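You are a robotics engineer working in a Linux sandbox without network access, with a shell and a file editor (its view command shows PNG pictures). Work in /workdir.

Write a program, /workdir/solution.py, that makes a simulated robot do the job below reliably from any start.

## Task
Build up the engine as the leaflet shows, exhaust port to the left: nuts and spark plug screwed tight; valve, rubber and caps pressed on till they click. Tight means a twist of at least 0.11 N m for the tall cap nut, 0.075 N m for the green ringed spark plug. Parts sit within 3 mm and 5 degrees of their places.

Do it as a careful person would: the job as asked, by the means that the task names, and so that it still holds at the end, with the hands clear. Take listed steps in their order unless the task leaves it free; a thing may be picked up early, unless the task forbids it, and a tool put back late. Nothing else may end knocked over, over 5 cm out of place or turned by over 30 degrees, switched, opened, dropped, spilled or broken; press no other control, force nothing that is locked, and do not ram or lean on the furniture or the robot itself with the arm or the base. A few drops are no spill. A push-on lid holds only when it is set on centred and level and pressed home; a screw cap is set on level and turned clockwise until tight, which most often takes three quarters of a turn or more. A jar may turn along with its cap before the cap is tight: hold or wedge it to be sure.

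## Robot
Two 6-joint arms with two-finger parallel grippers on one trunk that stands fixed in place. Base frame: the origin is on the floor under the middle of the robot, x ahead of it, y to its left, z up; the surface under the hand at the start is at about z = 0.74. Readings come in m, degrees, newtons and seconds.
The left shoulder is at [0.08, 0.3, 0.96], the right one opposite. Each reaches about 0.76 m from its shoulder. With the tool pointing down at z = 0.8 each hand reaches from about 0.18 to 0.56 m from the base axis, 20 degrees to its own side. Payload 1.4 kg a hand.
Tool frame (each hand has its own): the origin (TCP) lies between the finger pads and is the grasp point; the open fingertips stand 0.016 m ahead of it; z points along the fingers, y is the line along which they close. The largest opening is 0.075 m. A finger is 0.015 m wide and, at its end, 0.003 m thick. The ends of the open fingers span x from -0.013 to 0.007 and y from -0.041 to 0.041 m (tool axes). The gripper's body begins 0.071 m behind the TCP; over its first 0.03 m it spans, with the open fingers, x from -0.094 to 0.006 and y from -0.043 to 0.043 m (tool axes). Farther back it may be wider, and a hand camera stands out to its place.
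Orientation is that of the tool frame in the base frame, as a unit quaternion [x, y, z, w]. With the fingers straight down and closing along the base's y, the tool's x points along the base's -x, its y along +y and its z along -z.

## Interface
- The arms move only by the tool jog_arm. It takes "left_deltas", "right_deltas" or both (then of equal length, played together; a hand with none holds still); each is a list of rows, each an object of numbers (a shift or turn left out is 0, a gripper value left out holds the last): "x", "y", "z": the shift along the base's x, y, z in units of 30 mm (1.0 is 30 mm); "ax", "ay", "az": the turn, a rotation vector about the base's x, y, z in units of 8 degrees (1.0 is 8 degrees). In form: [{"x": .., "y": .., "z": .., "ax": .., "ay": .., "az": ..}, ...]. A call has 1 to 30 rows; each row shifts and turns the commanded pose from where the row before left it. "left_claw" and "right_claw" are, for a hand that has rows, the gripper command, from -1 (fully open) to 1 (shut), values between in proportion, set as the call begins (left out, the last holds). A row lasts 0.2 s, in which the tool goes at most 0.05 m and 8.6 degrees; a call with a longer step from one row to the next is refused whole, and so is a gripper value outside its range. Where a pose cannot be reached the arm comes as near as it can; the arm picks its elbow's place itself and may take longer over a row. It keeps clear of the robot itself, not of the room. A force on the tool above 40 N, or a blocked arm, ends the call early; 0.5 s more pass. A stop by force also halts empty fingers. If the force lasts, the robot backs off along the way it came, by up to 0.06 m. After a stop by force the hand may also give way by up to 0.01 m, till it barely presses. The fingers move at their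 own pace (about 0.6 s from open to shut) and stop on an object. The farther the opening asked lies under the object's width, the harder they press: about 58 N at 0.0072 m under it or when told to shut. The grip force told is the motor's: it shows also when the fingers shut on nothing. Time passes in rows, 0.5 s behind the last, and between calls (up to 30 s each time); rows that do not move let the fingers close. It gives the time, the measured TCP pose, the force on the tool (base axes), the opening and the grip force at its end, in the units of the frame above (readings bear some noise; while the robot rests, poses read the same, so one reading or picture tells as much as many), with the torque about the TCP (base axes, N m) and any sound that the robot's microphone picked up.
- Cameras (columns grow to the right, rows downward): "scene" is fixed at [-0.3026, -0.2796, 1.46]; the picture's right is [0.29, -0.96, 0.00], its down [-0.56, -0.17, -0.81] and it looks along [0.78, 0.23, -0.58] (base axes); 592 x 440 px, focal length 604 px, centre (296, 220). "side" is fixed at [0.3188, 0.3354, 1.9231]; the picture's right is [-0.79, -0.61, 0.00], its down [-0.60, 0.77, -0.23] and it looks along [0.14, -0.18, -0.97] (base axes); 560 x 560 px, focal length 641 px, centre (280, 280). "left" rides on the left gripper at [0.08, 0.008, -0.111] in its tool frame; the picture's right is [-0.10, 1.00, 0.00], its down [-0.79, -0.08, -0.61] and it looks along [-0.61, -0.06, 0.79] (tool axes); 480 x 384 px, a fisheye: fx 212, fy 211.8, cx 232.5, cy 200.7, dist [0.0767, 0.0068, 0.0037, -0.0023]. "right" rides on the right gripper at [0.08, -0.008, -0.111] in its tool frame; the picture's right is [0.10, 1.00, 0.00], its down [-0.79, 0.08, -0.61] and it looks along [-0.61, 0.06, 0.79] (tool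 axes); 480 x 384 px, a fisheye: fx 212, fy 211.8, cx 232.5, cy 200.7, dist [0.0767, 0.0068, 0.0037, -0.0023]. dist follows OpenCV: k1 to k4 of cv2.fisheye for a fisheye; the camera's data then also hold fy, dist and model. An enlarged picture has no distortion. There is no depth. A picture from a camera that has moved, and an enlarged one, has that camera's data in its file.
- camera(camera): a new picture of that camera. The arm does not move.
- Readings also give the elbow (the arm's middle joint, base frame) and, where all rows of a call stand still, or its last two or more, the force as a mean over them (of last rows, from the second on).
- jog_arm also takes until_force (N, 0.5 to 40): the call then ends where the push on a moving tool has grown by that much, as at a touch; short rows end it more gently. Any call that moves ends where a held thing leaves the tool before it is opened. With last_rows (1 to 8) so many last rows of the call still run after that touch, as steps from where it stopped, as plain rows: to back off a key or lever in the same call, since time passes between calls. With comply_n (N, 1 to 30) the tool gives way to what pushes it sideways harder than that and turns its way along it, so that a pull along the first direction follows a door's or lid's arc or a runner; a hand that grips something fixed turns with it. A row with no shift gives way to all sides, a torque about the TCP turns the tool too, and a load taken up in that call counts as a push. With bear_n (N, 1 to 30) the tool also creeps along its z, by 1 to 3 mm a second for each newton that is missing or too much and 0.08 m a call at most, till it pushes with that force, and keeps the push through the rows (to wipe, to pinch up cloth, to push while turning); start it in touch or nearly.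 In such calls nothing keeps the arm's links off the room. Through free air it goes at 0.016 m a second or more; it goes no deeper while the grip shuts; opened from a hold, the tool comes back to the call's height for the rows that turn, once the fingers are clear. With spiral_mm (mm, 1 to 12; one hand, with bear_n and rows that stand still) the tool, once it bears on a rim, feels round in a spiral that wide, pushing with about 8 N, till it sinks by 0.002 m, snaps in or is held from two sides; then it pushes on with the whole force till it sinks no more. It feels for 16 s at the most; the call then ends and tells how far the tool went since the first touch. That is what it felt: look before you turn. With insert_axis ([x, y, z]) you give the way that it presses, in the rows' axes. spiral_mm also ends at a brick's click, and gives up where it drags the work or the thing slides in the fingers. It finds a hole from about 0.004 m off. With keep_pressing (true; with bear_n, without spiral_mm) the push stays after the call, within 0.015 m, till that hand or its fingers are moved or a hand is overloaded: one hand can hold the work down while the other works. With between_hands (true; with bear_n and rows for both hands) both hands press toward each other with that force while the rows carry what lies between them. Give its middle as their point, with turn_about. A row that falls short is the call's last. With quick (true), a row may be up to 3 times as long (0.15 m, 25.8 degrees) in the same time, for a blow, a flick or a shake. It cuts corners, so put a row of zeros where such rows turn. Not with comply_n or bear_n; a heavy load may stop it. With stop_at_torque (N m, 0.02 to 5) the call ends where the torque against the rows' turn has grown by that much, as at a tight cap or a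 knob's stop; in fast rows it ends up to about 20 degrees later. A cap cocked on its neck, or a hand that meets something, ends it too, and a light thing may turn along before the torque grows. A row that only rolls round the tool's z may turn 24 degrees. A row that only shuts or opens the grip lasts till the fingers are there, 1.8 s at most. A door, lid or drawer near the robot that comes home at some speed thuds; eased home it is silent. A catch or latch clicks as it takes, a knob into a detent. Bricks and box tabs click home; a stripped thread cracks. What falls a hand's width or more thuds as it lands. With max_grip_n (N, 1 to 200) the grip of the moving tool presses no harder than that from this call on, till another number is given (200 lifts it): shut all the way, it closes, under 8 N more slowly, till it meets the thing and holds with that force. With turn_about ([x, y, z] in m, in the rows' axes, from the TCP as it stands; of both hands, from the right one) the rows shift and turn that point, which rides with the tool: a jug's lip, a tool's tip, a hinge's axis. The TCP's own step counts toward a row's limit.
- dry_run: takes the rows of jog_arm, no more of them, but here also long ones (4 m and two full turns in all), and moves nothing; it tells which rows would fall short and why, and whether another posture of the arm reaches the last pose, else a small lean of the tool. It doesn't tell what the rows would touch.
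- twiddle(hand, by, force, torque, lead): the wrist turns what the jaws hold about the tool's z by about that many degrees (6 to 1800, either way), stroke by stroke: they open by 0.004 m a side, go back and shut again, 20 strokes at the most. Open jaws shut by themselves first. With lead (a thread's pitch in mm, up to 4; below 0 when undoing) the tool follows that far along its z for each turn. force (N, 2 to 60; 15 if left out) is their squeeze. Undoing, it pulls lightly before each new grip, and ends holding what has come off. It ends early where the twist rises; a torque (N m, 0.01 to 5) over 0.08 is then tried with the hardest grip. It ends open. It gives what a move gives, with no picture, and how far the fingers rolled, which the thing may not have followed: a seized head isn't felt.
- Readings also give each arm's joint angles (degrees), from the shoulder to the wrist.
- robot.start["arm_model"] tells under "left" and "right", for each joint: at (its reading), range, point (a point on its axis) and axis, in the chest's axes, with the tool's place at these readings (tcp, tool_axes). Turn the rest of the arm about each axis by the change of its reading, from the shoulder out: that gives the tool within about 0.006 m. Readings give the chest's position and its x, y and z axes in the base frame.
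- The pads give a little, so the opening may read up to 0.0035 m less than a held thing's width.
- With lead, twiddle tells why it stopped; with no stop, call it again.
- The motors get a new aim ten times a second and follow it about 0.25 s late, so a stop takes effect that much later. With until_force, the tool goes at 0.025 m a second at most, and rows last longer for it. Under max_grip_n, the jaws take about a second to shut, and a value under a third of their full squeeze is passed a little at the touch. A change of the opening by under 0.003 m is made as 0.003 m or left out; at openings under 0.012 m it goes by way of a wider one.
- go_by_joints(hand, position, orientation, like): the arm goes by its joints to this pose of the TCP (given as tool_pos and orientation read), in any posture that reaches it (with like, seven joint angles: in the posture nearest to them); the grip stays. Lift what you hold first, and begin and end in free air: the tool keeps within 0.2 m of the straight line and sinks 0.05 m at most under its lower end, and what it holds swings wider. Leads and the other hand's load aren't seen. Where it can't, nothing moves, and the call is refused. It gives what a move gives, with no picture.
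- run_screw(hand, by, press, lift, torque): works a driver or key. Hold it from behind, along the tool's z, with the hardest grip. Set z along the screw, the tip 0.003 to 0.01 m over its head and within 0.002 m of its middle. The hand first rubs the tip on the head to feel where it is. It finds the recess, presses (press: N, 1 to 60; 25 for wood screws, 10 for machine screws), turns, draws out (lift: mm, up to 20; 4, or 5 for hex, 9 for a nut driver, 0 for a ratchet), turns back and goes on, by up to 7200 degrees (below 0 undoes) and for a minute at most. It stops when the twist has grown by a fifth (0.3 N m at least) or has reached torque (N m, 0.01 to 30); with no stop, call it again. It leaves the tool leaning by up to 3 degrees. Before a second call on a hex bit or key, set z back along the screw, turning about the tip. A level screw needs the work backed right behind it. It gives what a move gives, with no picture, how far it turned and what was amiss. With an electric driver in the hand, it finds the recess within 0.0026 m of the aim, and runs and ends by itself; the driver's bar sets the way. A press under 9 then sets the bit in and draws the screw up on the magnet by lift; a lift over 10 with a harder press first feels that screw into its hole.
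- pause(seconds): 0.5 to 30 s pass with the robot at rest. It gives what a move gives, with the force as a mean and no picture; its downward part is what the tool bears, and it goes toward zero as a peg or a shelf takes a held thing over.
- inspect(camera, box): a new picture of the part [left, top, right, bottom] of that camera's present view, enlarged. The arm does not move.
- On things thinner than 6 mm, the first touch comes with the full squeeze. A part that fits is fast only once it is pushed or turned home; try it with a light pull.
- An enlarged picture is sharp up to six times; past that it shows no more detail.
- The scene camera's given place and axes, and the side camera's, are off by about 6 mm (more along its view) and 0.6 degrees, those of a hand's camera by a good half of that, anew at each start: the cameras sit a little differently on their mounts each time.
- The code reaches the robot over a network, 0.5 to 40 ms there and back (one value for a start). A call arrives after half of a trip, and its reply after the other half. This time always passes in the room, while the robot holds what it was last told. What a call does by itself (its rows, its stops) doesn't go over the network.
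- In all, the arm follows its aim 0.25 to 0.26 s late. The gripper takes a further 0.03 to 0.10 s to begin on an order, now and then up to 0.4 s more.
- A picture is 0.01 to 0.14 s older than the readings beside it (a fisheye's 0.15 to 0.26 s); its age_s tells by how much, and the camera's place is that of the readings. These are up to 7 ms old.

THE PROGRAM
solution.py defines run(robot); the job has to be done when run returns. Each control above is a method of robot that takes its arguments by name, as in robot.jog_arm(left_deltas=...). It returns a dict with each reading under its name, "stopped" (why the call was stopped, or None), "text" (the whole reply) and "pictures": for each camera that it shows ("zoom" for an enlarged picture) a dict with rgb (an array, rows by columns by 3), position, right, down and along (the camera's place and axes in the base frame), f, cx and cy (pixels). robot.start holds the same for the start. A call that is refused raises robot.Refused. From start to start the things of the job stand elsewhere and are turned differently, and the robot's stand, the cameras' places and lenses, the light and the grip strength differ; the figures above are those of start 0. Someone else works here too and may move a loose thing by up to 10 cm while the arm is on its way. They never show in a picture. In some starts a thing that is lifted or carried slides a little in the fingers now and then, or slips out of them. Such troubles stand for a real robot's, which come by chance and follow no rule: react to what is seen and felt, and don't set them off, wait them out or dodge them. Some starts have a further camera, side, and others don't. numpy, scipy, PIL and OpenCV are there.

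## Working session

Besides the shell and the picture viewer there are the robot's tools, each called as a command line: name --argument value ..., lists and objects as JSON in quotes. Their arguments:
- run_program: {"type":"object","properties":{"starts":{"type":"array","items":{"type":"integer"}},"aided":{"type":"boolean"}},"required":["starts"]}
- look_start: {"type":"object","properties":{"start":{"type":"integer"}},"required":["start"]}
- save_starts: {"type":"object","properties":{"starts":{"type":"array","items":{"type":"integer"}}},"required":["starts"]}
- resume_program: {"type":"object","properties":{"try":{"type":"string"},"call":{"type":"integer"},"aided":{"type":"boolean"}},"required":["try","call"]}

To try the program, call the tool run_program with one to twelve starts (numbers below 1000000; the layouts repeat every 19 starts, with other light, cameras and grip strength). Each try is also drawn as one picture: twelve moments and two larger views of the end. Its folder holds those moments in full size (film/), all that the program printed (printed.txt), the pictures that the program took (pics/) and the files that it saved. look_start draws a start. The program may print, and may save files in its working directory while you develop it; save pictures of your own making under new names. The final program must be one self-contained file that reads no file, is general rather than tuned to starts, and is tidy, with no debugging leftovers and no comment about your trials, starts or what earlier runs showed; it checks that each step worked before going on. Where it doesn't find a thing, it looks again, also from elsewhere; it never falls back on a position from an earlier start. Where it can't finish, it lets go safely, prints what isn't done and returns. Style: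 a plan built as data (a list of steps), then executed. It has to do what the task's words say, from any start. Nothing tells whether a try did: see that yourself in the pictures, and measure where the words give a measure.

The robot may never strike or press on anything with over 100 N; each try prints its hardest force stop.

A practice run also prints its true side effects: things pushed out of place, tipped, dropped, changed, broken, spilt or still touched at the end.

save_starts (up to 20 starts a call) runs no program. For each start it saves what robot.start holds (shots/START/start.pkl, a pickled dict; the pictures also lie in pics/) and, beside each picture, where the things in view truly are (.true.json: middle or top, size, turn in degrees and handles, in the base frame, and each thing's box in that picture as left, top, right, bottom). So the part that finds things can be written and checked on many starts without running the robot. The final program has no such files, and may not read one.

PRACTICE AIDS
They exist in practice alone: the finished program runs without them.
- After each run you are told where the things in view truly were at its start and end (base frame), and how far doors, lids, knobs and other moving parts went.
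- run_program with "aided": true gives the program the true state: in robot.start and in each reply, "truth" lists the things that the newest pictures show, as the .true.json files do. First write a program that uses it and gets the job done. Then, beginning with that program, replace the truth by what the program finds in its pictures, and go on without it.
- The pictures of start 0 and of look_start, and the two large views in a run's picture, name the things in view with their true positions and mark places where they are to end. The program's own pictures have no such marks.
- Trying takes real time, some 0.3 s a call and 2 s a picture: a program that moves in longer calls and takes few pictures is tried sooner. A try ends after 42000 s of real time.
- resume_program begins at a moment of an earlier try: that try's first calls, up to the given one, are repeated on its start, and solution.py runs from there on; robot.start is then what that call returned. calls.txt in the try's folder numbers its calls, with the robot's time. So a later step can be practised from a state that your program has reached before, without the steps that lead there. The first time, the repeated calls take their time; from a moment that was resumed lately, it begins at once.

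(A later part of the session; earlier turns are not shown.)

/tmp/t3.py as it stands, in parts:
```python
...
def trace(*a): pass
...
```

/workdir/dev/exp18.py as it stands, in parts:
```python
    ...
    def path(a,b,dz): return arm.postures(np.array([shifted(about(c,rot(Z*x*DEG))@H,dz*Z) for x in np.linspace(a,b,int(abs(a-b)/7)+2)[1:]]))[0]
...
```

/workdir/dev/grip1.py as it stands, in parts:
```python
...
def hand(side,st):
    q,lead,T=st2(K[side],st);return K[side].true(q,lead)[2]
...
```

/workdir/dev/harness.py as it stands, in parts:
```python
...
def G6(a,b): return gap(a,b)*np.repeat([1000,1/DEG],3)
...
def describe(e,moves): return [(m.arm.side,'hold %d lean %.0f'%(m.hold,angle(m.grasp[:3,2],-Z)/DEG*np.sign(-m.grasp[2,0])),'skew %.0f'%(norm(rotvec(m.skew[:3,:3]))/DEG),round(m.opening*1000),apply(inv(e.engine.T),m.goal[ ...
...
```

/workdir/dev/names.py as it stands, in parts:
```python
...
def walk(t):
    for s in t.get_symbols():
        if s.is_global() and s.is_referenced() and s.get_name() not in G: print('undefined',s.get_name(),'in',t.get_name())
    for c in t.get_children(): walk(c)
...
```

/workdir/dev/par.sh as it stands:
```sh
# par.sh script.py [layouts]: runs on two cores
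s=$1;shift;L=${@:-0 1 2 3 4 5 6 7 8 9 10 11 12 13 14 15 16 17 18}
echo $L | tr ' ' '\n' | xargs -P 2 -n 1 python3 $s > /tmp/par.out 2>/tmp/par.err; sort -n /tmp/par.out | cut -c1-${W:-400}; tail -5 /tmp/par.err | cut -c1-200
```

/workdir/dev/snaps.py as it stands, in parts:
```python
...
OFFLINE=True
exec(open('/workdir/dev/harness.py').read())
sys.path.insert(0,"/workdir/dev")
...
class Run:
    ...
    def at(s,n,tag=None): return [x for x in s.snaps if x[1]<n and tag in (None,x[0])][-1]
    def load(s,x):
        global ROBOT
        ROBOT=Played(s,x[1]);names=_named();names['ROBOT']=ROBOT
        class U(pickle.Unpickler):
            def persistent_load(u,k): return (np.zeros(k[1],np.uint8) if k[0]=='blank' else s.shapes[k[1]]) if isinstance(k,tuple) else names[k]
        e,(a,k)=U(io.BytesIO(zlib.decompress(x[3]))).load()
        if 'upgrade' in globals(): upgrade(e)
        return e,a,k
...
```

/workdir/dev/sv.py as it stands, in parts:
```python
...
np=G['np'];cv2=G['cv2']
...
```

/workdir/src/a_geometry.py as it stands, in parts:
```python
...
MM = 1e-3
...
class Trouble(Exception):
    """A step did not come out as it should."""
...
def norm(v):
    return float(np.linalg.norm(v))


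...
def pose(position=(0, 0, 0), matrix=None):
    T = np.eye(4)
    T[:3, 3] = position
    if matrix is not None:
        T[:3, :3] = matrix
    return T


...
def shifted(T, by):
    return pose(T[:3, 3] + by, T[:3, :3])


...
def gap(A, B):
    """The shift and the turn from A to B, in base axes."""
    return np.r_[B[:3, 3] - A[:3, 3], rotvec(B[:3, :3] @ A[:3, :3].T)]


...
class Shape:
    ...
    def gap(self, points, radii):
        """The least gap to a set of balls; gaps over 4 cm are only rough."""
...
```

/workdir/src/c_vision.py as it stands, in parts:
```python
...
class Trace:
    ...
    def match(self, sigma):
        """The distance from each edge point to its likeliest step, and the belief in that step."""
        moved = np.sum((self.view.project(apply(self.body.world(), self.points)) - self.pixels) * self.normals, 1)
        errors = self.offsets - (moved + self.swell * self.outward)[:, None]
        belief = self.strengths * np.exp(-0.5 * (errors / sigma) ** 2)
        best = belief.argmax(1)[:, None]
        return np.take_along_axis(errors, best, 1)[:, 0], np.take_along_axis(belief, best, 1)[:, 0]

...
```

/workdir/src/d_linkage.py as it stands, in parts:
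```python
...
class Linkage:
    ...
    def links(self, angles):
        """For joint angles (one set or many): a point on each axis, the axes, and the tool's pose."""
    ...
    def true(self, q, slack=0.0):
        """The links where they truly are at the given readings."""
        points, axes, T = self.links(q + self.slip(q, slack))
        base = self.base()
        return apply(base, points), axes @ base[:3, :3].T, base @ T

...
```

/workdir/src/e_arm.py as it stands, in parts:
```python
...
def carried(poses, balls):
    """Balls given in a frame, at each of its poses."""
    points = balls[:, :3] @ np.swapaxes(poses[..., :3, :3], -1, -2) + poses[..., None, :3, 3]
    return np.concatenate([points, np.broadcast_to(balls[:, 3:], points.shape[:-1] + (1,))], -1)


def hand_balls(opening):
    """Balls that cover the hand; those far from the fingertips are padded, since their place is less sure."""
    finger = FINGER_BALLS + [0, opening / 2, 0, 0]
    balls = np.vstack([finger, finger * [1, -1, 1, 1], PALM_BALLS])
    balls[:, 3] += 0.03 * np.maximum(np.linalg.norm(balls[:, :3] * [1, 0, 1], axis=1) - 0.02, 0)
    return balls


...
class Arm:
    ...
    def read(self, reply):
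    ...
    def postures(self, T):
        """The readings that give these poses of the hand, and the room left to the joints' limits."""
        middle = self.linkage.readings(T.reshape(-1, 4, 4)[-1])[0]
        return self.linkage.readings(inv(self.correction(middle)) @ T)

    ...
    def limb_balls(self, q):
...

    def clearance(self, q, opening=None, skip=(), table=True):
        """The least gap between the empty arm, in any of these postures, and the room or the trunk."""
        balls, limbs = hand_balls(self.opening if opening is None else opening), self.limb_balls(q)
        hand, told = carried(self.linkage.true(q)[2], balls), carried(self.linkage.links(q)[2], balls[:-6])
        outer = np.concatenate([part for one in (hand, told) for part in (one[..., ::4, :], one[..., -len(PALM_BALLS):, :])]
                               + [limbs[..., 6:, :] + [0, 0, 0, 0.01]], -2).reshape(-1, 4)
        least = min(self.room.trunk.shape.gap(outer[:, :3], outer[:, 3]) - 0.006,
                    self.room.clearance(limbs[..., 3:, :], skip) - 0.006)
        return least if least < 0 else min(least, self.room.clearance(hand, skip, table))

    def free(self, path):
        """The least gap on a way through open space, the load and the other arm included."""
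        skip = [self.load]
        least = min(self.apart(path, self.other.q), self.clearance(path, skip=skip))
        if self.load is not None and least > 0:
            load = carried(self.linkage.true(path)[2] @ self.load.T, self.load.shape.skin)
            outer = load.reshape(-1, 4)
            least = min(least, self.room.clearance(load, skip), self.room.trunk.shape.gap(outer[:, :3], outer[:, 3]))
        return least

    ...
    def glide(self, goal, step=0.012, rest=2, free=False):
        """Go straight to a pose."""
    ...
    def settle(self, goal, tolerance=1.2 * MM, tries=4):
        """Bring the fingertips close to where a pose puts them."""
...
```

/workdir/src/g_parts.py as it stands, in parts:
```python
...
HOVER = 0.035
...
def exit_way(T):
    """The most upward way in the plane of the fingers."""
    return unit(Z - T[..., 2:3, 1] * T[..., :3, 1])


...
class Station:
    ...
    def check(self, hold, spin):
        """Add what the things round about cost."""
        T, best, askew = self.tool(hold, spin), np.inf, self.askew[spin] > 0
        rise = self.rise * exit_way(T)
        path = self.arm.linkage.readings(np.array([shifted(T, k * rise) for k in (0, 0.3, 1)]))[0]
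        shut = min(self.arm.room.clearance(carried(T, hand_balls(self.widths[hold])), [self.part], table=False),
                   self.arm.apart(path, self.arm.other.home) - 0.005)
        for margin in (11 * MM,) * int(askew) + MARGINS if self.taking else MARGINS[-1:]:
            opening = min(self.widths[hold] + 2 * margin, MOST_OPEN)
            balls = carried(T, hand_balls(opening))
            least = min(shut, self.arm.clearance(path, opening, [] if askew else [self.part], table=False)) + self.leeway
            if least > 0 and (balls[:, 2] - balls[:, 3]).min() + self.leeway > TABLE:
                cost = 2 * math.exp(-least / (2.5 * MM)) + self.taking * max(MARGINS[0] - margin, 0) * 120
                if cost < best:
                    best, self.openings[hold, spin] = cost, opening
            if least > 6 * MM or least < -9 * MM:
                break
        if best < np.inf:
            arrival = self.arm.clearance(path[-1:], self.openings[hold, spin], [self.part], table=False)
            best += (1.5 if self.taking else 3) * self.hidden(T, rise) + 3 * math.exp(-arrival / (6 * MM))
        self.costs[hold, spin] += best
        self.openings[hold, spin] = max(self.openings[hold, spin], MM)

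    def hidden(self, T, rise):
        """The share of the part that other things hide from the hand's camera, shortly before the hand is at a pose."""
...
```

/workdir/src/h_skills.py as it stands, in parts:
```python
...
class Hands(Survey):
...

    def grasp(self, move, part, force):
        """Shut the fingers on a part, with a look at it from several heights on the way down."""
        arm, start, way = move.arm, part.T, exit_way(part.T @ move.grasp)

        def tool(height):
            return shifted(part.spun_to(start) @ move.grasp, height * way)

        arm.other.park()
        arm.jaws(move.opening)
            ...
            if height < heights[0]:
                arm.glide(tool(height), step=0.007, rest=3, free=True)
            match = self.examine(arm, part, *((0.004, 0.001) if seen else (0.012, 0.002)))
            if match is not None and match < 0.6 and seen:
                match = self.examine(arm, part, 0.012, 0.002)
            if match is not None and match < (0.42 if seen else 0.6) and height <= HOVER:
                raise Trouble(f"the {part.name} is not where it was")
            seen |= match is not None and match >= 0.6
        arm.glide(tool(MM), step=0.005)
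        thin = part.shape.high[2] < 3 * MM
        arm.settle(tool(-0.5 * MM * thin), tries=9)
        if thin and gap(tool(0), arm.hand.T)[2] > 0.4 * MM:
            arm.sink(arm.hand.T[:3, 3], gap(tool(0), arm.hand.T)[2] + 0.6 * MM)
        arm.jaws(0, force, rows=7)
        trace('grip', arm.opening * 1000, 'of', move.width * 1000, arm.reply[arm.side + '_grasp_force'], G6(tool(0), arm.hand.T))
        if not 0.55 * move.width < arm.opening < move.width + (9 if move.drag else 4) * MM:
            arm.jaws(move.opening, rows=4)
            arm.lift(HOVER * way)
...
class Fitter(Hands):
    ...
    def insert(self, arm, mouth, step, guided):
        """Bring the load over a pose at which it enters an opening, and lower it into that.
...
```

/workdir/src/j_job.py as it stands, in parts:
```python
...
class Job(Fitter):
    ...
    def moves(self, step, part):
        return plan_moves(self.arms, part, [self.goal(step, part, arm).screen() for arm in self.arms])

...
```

```bash
cd /workdir; grep -n "def gap" -A16 src/a_geometry.py | sed -n 1,60p | tail -32; cat dev/t62.py
```

```text
85:def gap(A, B):
86-    """The shift and the turn from A to B, in base axes."""
87-    return np.r_[B[:3, 3] - A[:3, 3], rotvec(B[:3, :3] @ A[:3, :3].T)]
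88-
89-
90-def blend(A, B, share):
91-    step = gap(A, B) * share
92-    return pose(A[:3, 3] + step[:3], rot(step[3:]) @ A[:3, :3])
93-
94-
95-def swing(a, b):
96-    """The least turn that takes direction a to direction b."""
97-    axis = np.cross(a, b)
98-    return rot(unit(axis) * math.atan2(norm(axis), float(np.dot(a, b))))
99-
100-
101-def angle(a, b):
--
271:    def gap(self, points, radii):
272-        """The least gap to a set of balls; gaps over 4 cm are only rough."""
273-        far = np.linalg.norm(points - np.clip(points, self.low, self.high), axis=1) - radii
274-        near = far < 0.04
275-        if near.any():
276-            far[near] = np.maximum(self.distance(points[near]) - radii[near], np.where(far[near] > 0, far[near], -1))
277-        return float(far.min())
278-
279-
exec(open('t30.py').read())
import time
np.set_printoptions(precision=2,suppress=True,linewidth=200)
ONLY=os.environ.get('ONLY')
def feas(n):
    e=got(n);e.__class__=Job;out=[];t0=time.time();e.tips=None;e.tried=[];e.room.trunk=Room().trunk
    for a in e.arms: a.home=np.r_[math.copysign(45*DEG,a.linkage.foot[1]),FOLDED[1:]];a.q=a.home;a.load=None
    for b in e.room.bodies:
        if isinstance(b,Part): b.shunned=0.
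    for s in PLAN:
        parts=e.loose(s.kind)
        if not parts or s.bearer and not e.things(s.bearer): out.append(s.kind.name+':absent');continue
        best=([],np.inf,parts[0])
        if not ONLY or s.kind.name in ONLY.split(','):
            for p in parts:
                m,c=e.moves(s,p)
                if c<best[1]: best=m,c,p
                if c<4: break
            m,c,p=best
            if c>8 or len(m)>2 or ONLY or any(norm(rotvec(x.skew[:3,:3]))>.01 for x in m):
                r=min(norm((p.centre()-a.linkage.foot)[:2]) for a in e.arms)
                out.append(f"{s.kind.name}:{''.join(x.arm.side[0] for x in m)}/{c:.0f}"+(f"[r{r:.2f} x{p.centre()[0]:.2f} e{tuple(int(x) for x in apply(inv(e.engine.T),p.centre())*1000)} t{angle(p.T[:3,2],Z)/DEG:.0f}]" if not m else f'~{norm(rotvec(m[0].skew[:3,:3]))/DEG:.0f}'))
        p=best[2];p.T=e.seat(s);p.fitted=True
        if s.finish=='screw' and (not ONLY or s.kind.name in ONLY.split(',')):
            try:
                a,P=e.stroke(p,e.seat(s),THREADS[s.kind])
                if len(P)<17: out.append(f"stroke{len(P)*7.5-7.5}")
            except Trouble: out.append('NOSTROKE '+s.kind.name)
    print(n,'%.0fs'%(time.time()-t0),' '.join(out),flush=True)
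for n in map(int,sys.argv[1:]): feas(n)
```

```bash
cd /workdir; (cd dev; bash par.sh t62.py 1 6 2 8 > /tmp/before.txt); cat /tmp/before.txt; cat > /tmp/e4.py <<'EOF'
import sys;sys.path.insert(0,'/workdir/dev');from sub import *
cut('src/e_arm.py','''    def clearance(self, q, opening=None''','''    def free(self, path):''','''    def off_trunk(self, q, opening):
        """The least gap between the trunk and the hand, both where that is and where the robot takes it to be."""
        balls = hand_balls(opening)
        balls = np.concatenate([carried(self.linkage.true(q)[2], balls), carried(self.linkage.links(q)[2], balls[:-6]),
                                self.limb_balls(q)[..., 6:, :] + [0, 0, 0, 0.01]], -2).reshape(-1, 4)
        return self.room.trunk.shape.gap(balls[:, :3], balls[:, 3])

    def clearance(self, q, opening=None, skip=(), table=True):
        """The least gap between the empty arm, in any of these postures, and the room or the trunk."""
        opening = self.opening if opening is None else opening
        least = min(self.off_trunk(q, opening) - 0.004, self.room.clearance(self.limb_balls(q)[..., 3:, :], skip) - 0.006)
        if least < 0:
            return least
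        return min(least, self.room.clearance(carried(self.linkage.true(q)[2], hand_balls(opening)), skip, table))

''')
sub('src/g_parts.py','''            best += (1.5 if self.taking else 3) * self.hidden(T, rise) + 3 * math.exp(-arrival / (6 * MM))
''','''            best += (1.5 if self.taking else 3) * self.hidden(T, rise) + 3 * math.exp(-arrival / (6 * MM))
            best += 6 * math.exp(-self.arm.off_trunk(path, self.openings[hold, spin]) / (8 * MM))
''')
EOF
python3 /tmp/e4.py; cd dev; bash par.sh t62.py 1 6 2 8
cat > tr6.py <<'EOF'
exec(open('snaps.py').read())
R=Run('076_start82')
e,a,k=R.load(R.at(106,'moves'));e.strokes=[]
for _ in range(4):
    m,c=e.moves(*a);p=a[1];T=p.T@m[0].grasp;arm=m[0].arm
    print(c,describe(e,m),'trunk',arm.off_trunk(arm.postures(np.array([T,shifted(T,HOVER*exit_way(T))]))[0],m[0].opening)*1000)
    holds=p.kind.holds;p.shunned = p.shunned + np.exp(-np.sum((holds - holds[m[0].hold]) ** 2, (1, 2)) / 0.15)
EOF
python3 tr6.py
```

```text
    return f(self,*a,**k)
  File "/workdir/src/h_skills.py", line 461, in stroke
    costs += sum(likeness(poses, T) for user, T in self.strokes if user is arm)
                                                   ^^^^^^^^^^^^
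AttributeError: 'Job' object has no attribute 'strokes'. Did you mean: 'stroke'?
    return f(self,*a,**k)
  File "/workdir/src/h_skills.py", line 461, in stroke
    costs += sum(likeness(poses, T) for user, T in self.strokes if user is arm)
                                                   ^^^^^^^^^^^^
AttributeError: 'Job' object has no attribute 'strokes'. Did you mean: 'stroke'?
7.267927501388213 [('right', 'hold 67 lean -15', 'skew 15', 32, [0.14, -0.01, 0.08], 1.0)] trunk 12.68848542715874
8.267927501388213 [('right', 'hold 67 lean -15', 'skew 15', 32, [0.14, -0.01, 0.08], 1.0)] trunk 12.68848542715874
9.267927501388213 [('right', 'hold 67 lean -15', 'skew 15', 32, [0.14, -0.01, 0.08], 1.0)] trunk 12.68848542715874
10.205222769514805 [('right', 'hold 66 lean -17', 'skew 15', 32, [0.14, -0.01, 0.08], 1.0)] trunk 9.785185403246038
```

```bash
cd /workdir/dev; sed -i 's/e.tried=\[\];e.room/e.tried=[];e.strokes=[];e.room/' t62.py; awk '$1>=114 && $1<=129' ../runs/076_start82/log.txt | cut -c1-190; sed -n '115,129p' ../runs/076_start82/replies.txt | cut -c1-120; bash par.sh t62.py 1 6 2 8
```

```text
114 examine oil cap 0.86 [ 0.78  0.12 -0.87 -0.18 -0.12 -5.99]
115 settle [  0.13   3.73 -19.95   0.76  -0.19   0.09]
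117    step right [ 0.    5.43  0.   -4.58 -1.26  0.  ] share [  nan  0.01   nan -0.25 -0.65   nan] boost [1.7  1.15 1.15 1.15 1.15 1.15] friction [ 0.    1.    0.   -1.21 -0.91  0.  ]
117 settle [ -3.02   2.85 -23.24   1.06  -0.14  -0.19]
118    step right [-0.85  6.29  0.   -4.6  -2.25  0.  ] share [-0.33  0.43   nan -0.28  0.1    nan] boost [1.7  1.35 1.15 1.35 1.35 1.15] friction [-0.29  1.01  0.   -1.22 -0.91  0.  ]
118 settle [ -1.37   1.99 -20.59   1.38  -0.89  -0.05]
119    step right [-1.24  0.    4.73 -8.89 -2.15 -1.81] share [0.14  nan 0.21 0.11 0.01 0.11] boost [1.9  1.15 1.15 1.55 1.55 1.15] friction [-0.29  0.    0.96 -1.23 -0.91 -0.87]
119 settle [ -0.14   3.05 -19.71   1.26  -0.68  -0.05]
121    step right [-1.14  0.    4.43 -8.68 -2.21 -1.81] share [ 0.04   nan -0.13 -0.09 -0.03 -0.04] boost [2.02 1.15 1.27 1.67 1.75 1.27] friction [-0.29  0.    0.96 -1.23 -0.91 -0.87]
121 settle [ -3.4    1.88 -23.53   1.21  -0.49  -0.01]
122    step right [-1.19  0.    5.63 -9.93 -2.38 -2.07] share [0.49  nan 0.62 0.36 0.31 0.43] boost [2.22 1.15 1.47 1.87 1.95 1.47] friction [-0.29  0.    0.97 -1.22 -0.91 -0.87]
122 settle [ -0.82   2.59 -21.16   0.46   0.41  -0.02]
124    step right [ 0.    6.15  0.   -4.68 -1.04  0.  ] share [  nan  0.11   nan -0.32 -0.07   nan] boost [1.7  1.35 1.15 1.87 2.07 1.15] friction [ 0.    0.98  0.   -1.2  -0.91  0.  ]
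124 settle [ -2.47   2.13 -23.19   0.6    0.13  -0.01]
125    step right [ 0.    6.74  0.   -4.69 -1.12  0.  ] share [  nan  0.45   nan -0.31 -0.18   nan] boost [1.7  1.47 1.15 2.07 2.27 1.15] friction [ 0.    0.99  0.   -1.21 -0.91  0.  ]
125 settle [ -2.96   1.08 -20.97   1.07  -0.55   0.13]
127    step right [-1.02  0.    5.15 -9.03 -1.88 -2.05] share [ 0.07   nan  0.13  0.01 -0.04 -0.02] boost [2.22 1.15 1.47 2.27 2.35 1.47] friction [-0.29  0.    0.96 -1.22 -0.91 -0.87]
127 settle [ -3.     1.5  -23.52   0.97  -0.24   0.16]
128    step right [-0.68  3.83  2.47 -6.86 -1.68 -1.46] share [0.13 0.06 0.22 0.11 0.07 0.1 ] boost [2.42 1.47 1.59 2.35 2.35 1.67] friction [-0.29  1.01  0.97 -1.22 -0.91 -0.87]
129 grip 0.00 of 26.00 29.10 [14.47  0.17 17.16 -2.18 -2.25  0.27]
115 jog_arm {'right_deltas': 7} stopped=None | t: 163.4 / right joints allow a turn about the tool's z of: [200.0, 0.0]
116 jog_arm {'right_deltas': 3} stopped=None | t: 164.6 / right hand out of reach, approached as far as the arm can: row
117 go_by_joints {'hand': 'right', 'position': [0.21335117410299104, -0.27467528964534116, 0.7857218002564277], 'orienta
118 jog_arm {'right_deltas': 3} stopped=None | t: 166.6 / right joints allow a turn about the tool's z of: [200.0, -10.0
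119 jog_arm {'right_deltas': 3} stopped=None | t: 167.7 / right joints allow a turn about the tool's z of: [200.0, 0.0]
120 jog_arm {'right_deltas': 3} stopped=stopped in row 3 (right hand): the force on the tool passed its limit at 42 N (t
121 go_by_joints {'hand': 'right', 'position': [0.21718450011992418, -0.2729934442187532, 0.7896865469115311], 'orientat
122 jog_arm {'right_deltas': 3} stopped=None | t: 170.7 / right joints allow a turn about the tool's z of: [200.0, 0.0] 
123 jog_arm {'right_deltas': 3} stopped=stopped in row 3 (right hand): the force on the tool passed its limit at 42 N (t
124 go_by_joints {'hand': 'right', 'position': [0.21668819024169636, -0.273505135612389, 0.7891363001199747], 'orientati
125 jog_arm {'right_deltas': 3} stopped=None | t: 173.7 / right joints allow a turn about the tool's z of: [200.0, -10.0
126 jog_arm {'right_deltas': 3} stopped=stopped in row 3 (right hand): the force on the tool passed its limit at 42 N (t
127 go_by_joints {'hand': 'right', 'position': [0.21717998781725198, -0.2731573304203189, 0.7895052036683394], 'orientat
128 jog_arm {'right_deltas': 3} stopped=None | t: 176.7 / right joints allow a turn about the tool's z of: [200.0, 0.0] 
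129 jog_arm {'right_deltas': 7, 'right_claw': 1.0, 'max_grip_n': 40} stopped=None | t: 179.5 / right joints allow a turn
1 103s head gasket:lr/10~0 washer:r/8~0 washer:l/10~15 nut:rr/11~15 nut:absent
2 35s nut:rr/10~15 stroke90.0 plug cap:rl/7~15
6 40s oil cap:r/7~15 dowel:/inf[r0.67 x0.67 e(-238, 8, 7) t1] head:/inf[r0.74 x0.76 e(-326, 43, 16) t0]
8 50s nut:ll/9~21 nut:/inf[r0.24 x0.28 e(118, -213, 6) t90]
```

```bash
cd /workdir; cat > /tmp/e5.py <<'EOF'
import sys;sys.path.insert(0,'/workdir/dev');from sub import *
sub('src/h_skills.py','''        arm.glide(tool(MM), step=0.005)
        thin =''','''        self.get_round(arm, part, tool(0))
        thin =''')
sub('src/h_skills.py','''    def grasp(self, move, part, force):''','''    def get_round(self, arm, part, T):
        """Lower the open fingers round a part to a pose. If one of them lands on it, they go up and aim anew."""
        way = exit_way(T)
        for _ in range(3):
            arm.glide(shifted(T, MM * way), step=0.005)
            short = gap(T, arm.hand.T)[:3] @ way
            if short < 8 * MM:
                return
            trace('landed', G6(T, arm.hand.T))
            arm.glide(shifted(T, (short + 6 * MM) * way), step=0.005)
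            arm.settle(shifted(T, (short + 5 * MM) * way))
        raise Trouble(f"the fingers do not get round the {part.name}")

    def grasp(self, move, part, force):''')
EOF
python3 /tmp/e5.py; cd runs; python3 - <<'EOF'
import glob,re,numpy as np
rows=[]
for f in glob.glob('07[56]_*/log.txt'):
    L=open(f).read().split('\n');first=None
    for l in L:
        if ' examine ' in l: first=None;name=l.split('examine ')[1].split(' 0.')[0].split(' 1.')[0]
        if ' settle ' in l and first is None: first=np.array(re.findall(r'-?\d+\.\d*',l.split('[')[1]),float)
        m=re.match(r'(\d+) grip (\S+) of (\S+)',l)
        if m and first is not None: rows.append((norm:=np.linalg.norm(first[:3]),f[:12],m[1],name,first[:3],m[2],m[3]))
rows.sort(key=lambda r:-r[0]);print(len(rows),np.percentile([r[0] for r in rows],[50,90,95]))
for r in rows[:16]: print(*r[1:])
EOF
head -3 ../dev/t30.py | cut -c1-200
```

```text
561 [2.8137164  4.1696043  5.14319939]
076_start82/ 129 oil cap [  0.13   3.73 -19.95] 0.00 26.00
076_start98/ 784 head [ -5.38   1.78 -12.18] 0.00 3.00
076_start98/ 813 head [ -1.82   0.55 -11.64] 0.00 3.00
075_start79/ 975 head [  0.65   2.67 -10.3 ] 8.10 3.00
075_start93/ 780 head [-4.09 -1.08 -9.25] 2.80 3.00
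076_start92/ 1782 nut [ 3.98  1.32 -8.28] 12.60 15.00
075_start85/ 872 head gasket [ 0.67 -2.62 -6.45] 19.10 18.71
075_start89/ 531 base gasket [4.97 3.59 2.53] 15.80 17.31
075_start79/ 946 head [-0.86  1.07 -6.46] 0.00 3.00
076_start80/ 804 head [-2.82 -0.68 -5.9 ] 34.80 33.20
075_start85/ 678 base gasket [-0.59 -1.   -6.38] 15.20 17.19
076_start82/ 824 head [-1.73  0.78 -5.98] 2.80 3.00
076_start76/ 587 head gasket [-1.28 -2.84 -5.18] 17.90 18.77
075_start87/ 758 head [-1.58 -2.53 -5.23] 0.00 3.00
076_start102 1369 nut [ 0.97  3.73 -4.59] 12.00 15.00
075_start86/ 380 dowel [3.39 3.64 3.34] 0.00 10.00
from sv import *
def got(n):
    G['ROBOT']=Fake(n);e=load_ck(f'/workdir/dev/sur/{n}.pkl',G['ROBOT'])[0];e.room.trunk.shape=trunk_shape();return e
```

```bash
cd /workdir; cat > /tmp/e6.py <<'EOF'
import sys;sys.path.insert(0,'/workdir/dev');from sub import *
cut('src/h_skills.py','''    def get_round(self''','''    def grasp(self, move''','''    def get_round(self, arm, T):
        """Lower the open fingers round a part to a pose. If one of them lands on it, they go up and aim anew."""
        way = exit_way(T)
        arm.glide(shifted(T, MM * way), step=0.005)
        short = gap(T, arm.hand.T)[:3] @ way
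        if short > 8 * MM:
            trace('landed', G6(T, arm.hand.T))
            arm.glide(shifted(T, (short + 6 * MM) * way), step=0.005)
            arm.settle(shifted(T, (short + 5 * MM) * way))
            arm.glide(shifted(T, MM * way), step=0.005)

''')
sub('src/h_skills.py','self.get_round(arm, part, tool(0))','self.get_round(arm, tool(0))')
EOF
python3 /tmp/e6.py; cd dev; head -12 sv.py | cut -c1-200; mkdir -p /tmp/old; for f in sv.py t30.py t62.py lib.py mont.py par.sh; do sed 's#/workdir/src/#/workdir/bak/src_076b/#' $f > /tmp/old/$f; done; cd /tmp/old; sed -i "s#open('harness.py')#open('/workdir/dev/harness.py')#" *.py; bash par.sh t62.py 1 6 2 8
```

```text
from off import *
boot('lay9.py');G.pop('upgrade')
import __main__,json
src=open('/workdir/dev/lib.py').read();exec(src[src.index('def unpack'):],G);exec(src[src.index('def draw'):src.index('class Frozen')],G)
np=G['np'];cv2=G['cv2']
def load(n):
    d=max(glob.glob(f'/workdir/runs/*_start{n}/views.pkl')).split('/')[-2];f=max(glob.glob(f'/workdir/runs/{d}/ck_*'),key=lambda f:float(f.split('ck_')[1].split('_')[0]))
    e=ck(d+'/'+os.path.basename(f),n);views=[G['unpack'](x) for x in pickle.load(open(f'/workdir/runs/{d}/views.pkl','rb'))];first={}
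    e.engine.shape=G['engine_shape']();e.room.bodies=[e.engine];e.room.trunk.shape=G['trunk_shape']()
    for v in views:
        v.wide=v.d['wide'];v.arm=e.arms[v.d['side']=='right'];f=first.setdefault(v.d['stop'],v);v.frame.parent=f.frame.parent;v.covers=f.covers
        v.limbs=np.vstack([v.arm.limb_balls(v.d['q'])[:11],v.arm.other.outline(v.d['oq'])])
    ~~~~^^^^^^^^^^^^^^^^^^^^^^^
  File "<string>", line 1, in <module>
  File "/tmp/old/sv.py", line 1, in <module>
    from off import *
ModuleNotFoundError: No module named 'off'
```

```bash
cd /workdir/dev; grep -n "src" off.py | cut -c1-200; sed 's#/workdir/src/#/workdir/bak/src_076b/#' off.py > /tmp/old/off.py; cp lay9.py harness.py /tmp/old/; cd /tmp/old; bash par.sh t62.py 1 6 2 8
```

```text
6:    for f in sorted(glob.glob('/workdir/src/[a-z]*_*.py'))+['/workdir/dev/harness.py']+['/workdir/dev/'+x for x in extra]: exec(compile(open(f).read(),f,'exec'),G)
23:    ok=np.isfinite(s.costs).any(1)&np.isfinite(t.costs).any(1);print(part.name,arm.side,'reach src',np.isfinite(s.costs).sum(),'dst',np.isfinite(t.costs).sum(),'both',ok.sum())
26:        for nm,st in (('src',s),('dst',t)):
1 60s head gasket:lr/10~0 washer:l/7~15 nut:rr/11~15 nut:absent
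2 34s nut:rr/10~15 stroke90.0 plug cap:rl/7~15
6 34s oil cap:r/6~15 dowel:/inf[r0.67 x0.67 e(-238, 8, 7) t1] head:/inf[r0.74 x0.76 e(-326, 43, 16) t0]
8 42s nut:ll/9~21 nut:/inf[r0.24 x0.28 e(118, -213, 6) t90] stroke90.0
```

```bash
cd /workdir/dev; cat names.py; cat > final.py <<'EOF'
"""Build the final solution: src without the development calls."""
import ast,glob,re,sys,subprocess
DEV={'trace','show','record','checkpoint','troubled'}
s='\n\n\n'.join(open(f).read().strip('\n') for f in sorted(glob.glob('/workdir/src/[a-z]*_*.py')))+'\n'
def dev(n):
    if isinstance(n,ast.For): return all(dev(b) for b in n.body)
    return isinstance(n,ast.Expr) and isinstance(n.value,ast.Call) and getattr(n.value.func,'id',None) in DEV
drop=set()
for n in ast.walk(ast.parse(s)):
    if isinstance(n,ast.stmt) and dev(n): drop|=set(range(n.lineno,n.end_lineno+1))
s='\n'.join(l for k,l in enumerate(s.split('\n'),1) if k not in drop)
tree=ast.parse(s)
assert not [n.id for n in ast.walk(tree) if isinstance(n,ast.Name) and n.id in DEV|{'G6','said','describe','open'}]
for f in ast.walk(tree):
    if isinstance(f,ast.FunctionDef):
        st={n.id for n in ast.walk(f) if isinstance(n,ast.Name) and isinstance(n.ctx,ast.Store)}|{a.arg for a in f.args.args}
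        ld={n.id for n in ast.walk(f) if isinstance(n,ast.Name) and isinstance(n.ctx,ast.Load)}
        if st-ld-{'_','self'}: print('unused in',f.name,st-ld-{'_','self'})
out=sys.argv[1] if len(sys.argv)>1 else '/workdir/solution.py'
open(out,'w').write(s)
L=s.split('\n');print(len(L),'lines; over 120:',sum(len(l)>120 for l in L),'over 130:',sum(len(l)>130 for l in L),'max',max(map(len,L)))
EOF
python3 final.py /tmp/final.py; head -30 /tmp/final.py; python3 -c "import pyflakes" ; python3 -c "import black"; python3 -c "import pycodestyle"
```

```text
# crude undefined-name check
import ast,builtins,sys,symtable
src=open('/workdir/solution.py').read();top=symtable.symtable(src,'s','exec');G={s.get_name() for s in top.get_symbols() if s.is_assigned() or s.is_imported() or s.is_namespace()}|set(dir(builtins))|{'ROBOT','STATE','__name__'}
def walk(t):
    for s in t.get_symbols():
        if s.is_global() and s.is_referenced() and s.get_name() not in G: print('undefined',s.get_name(),'in',t.get_name())
    for c in t.get_children(): walk(c)
walk(top)
import re
attrs=set(re.findall(r'\.([a-z_]+)\(',src))
for m in re.findall(r'def ([a-z_]+)\(',src):
    if len(re.findall(r'\b'+m+r'\b',src))<2: print('unused',m)Traceback (most recent call last):
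  File "/workdir/dev/final.py", line 12, in <module>
    tree=ast.parse(s)
    return compile(source, filename, mode, flags,
                   _feature_version=feature_version, optimize=optimize)
  File "<unknown>", line 2577
    if body.kind in wanted and not self.clashes(body, found):
    ^^
IndentationError: expected an indented block after 'if' statement on line 2576
head: cannot open '/tmp/final.py' for reading: No such file or directory
Traceback (most recent call last):
  File "<string>", line 1, in <module>
    import pyflakes
ModuleNotFoundError: No module named 'pyflakes'
Traceback (most recent call last):
  File "<string>", line 1, in <module>
    import black
ModuleNotFoundError: No module named 'black'
Traceback (most recent call last):
  File "<string>", line 1, in <module>
    import pycodestyle
ModuleNotFoundError: No module named 'pycodestyle'
```

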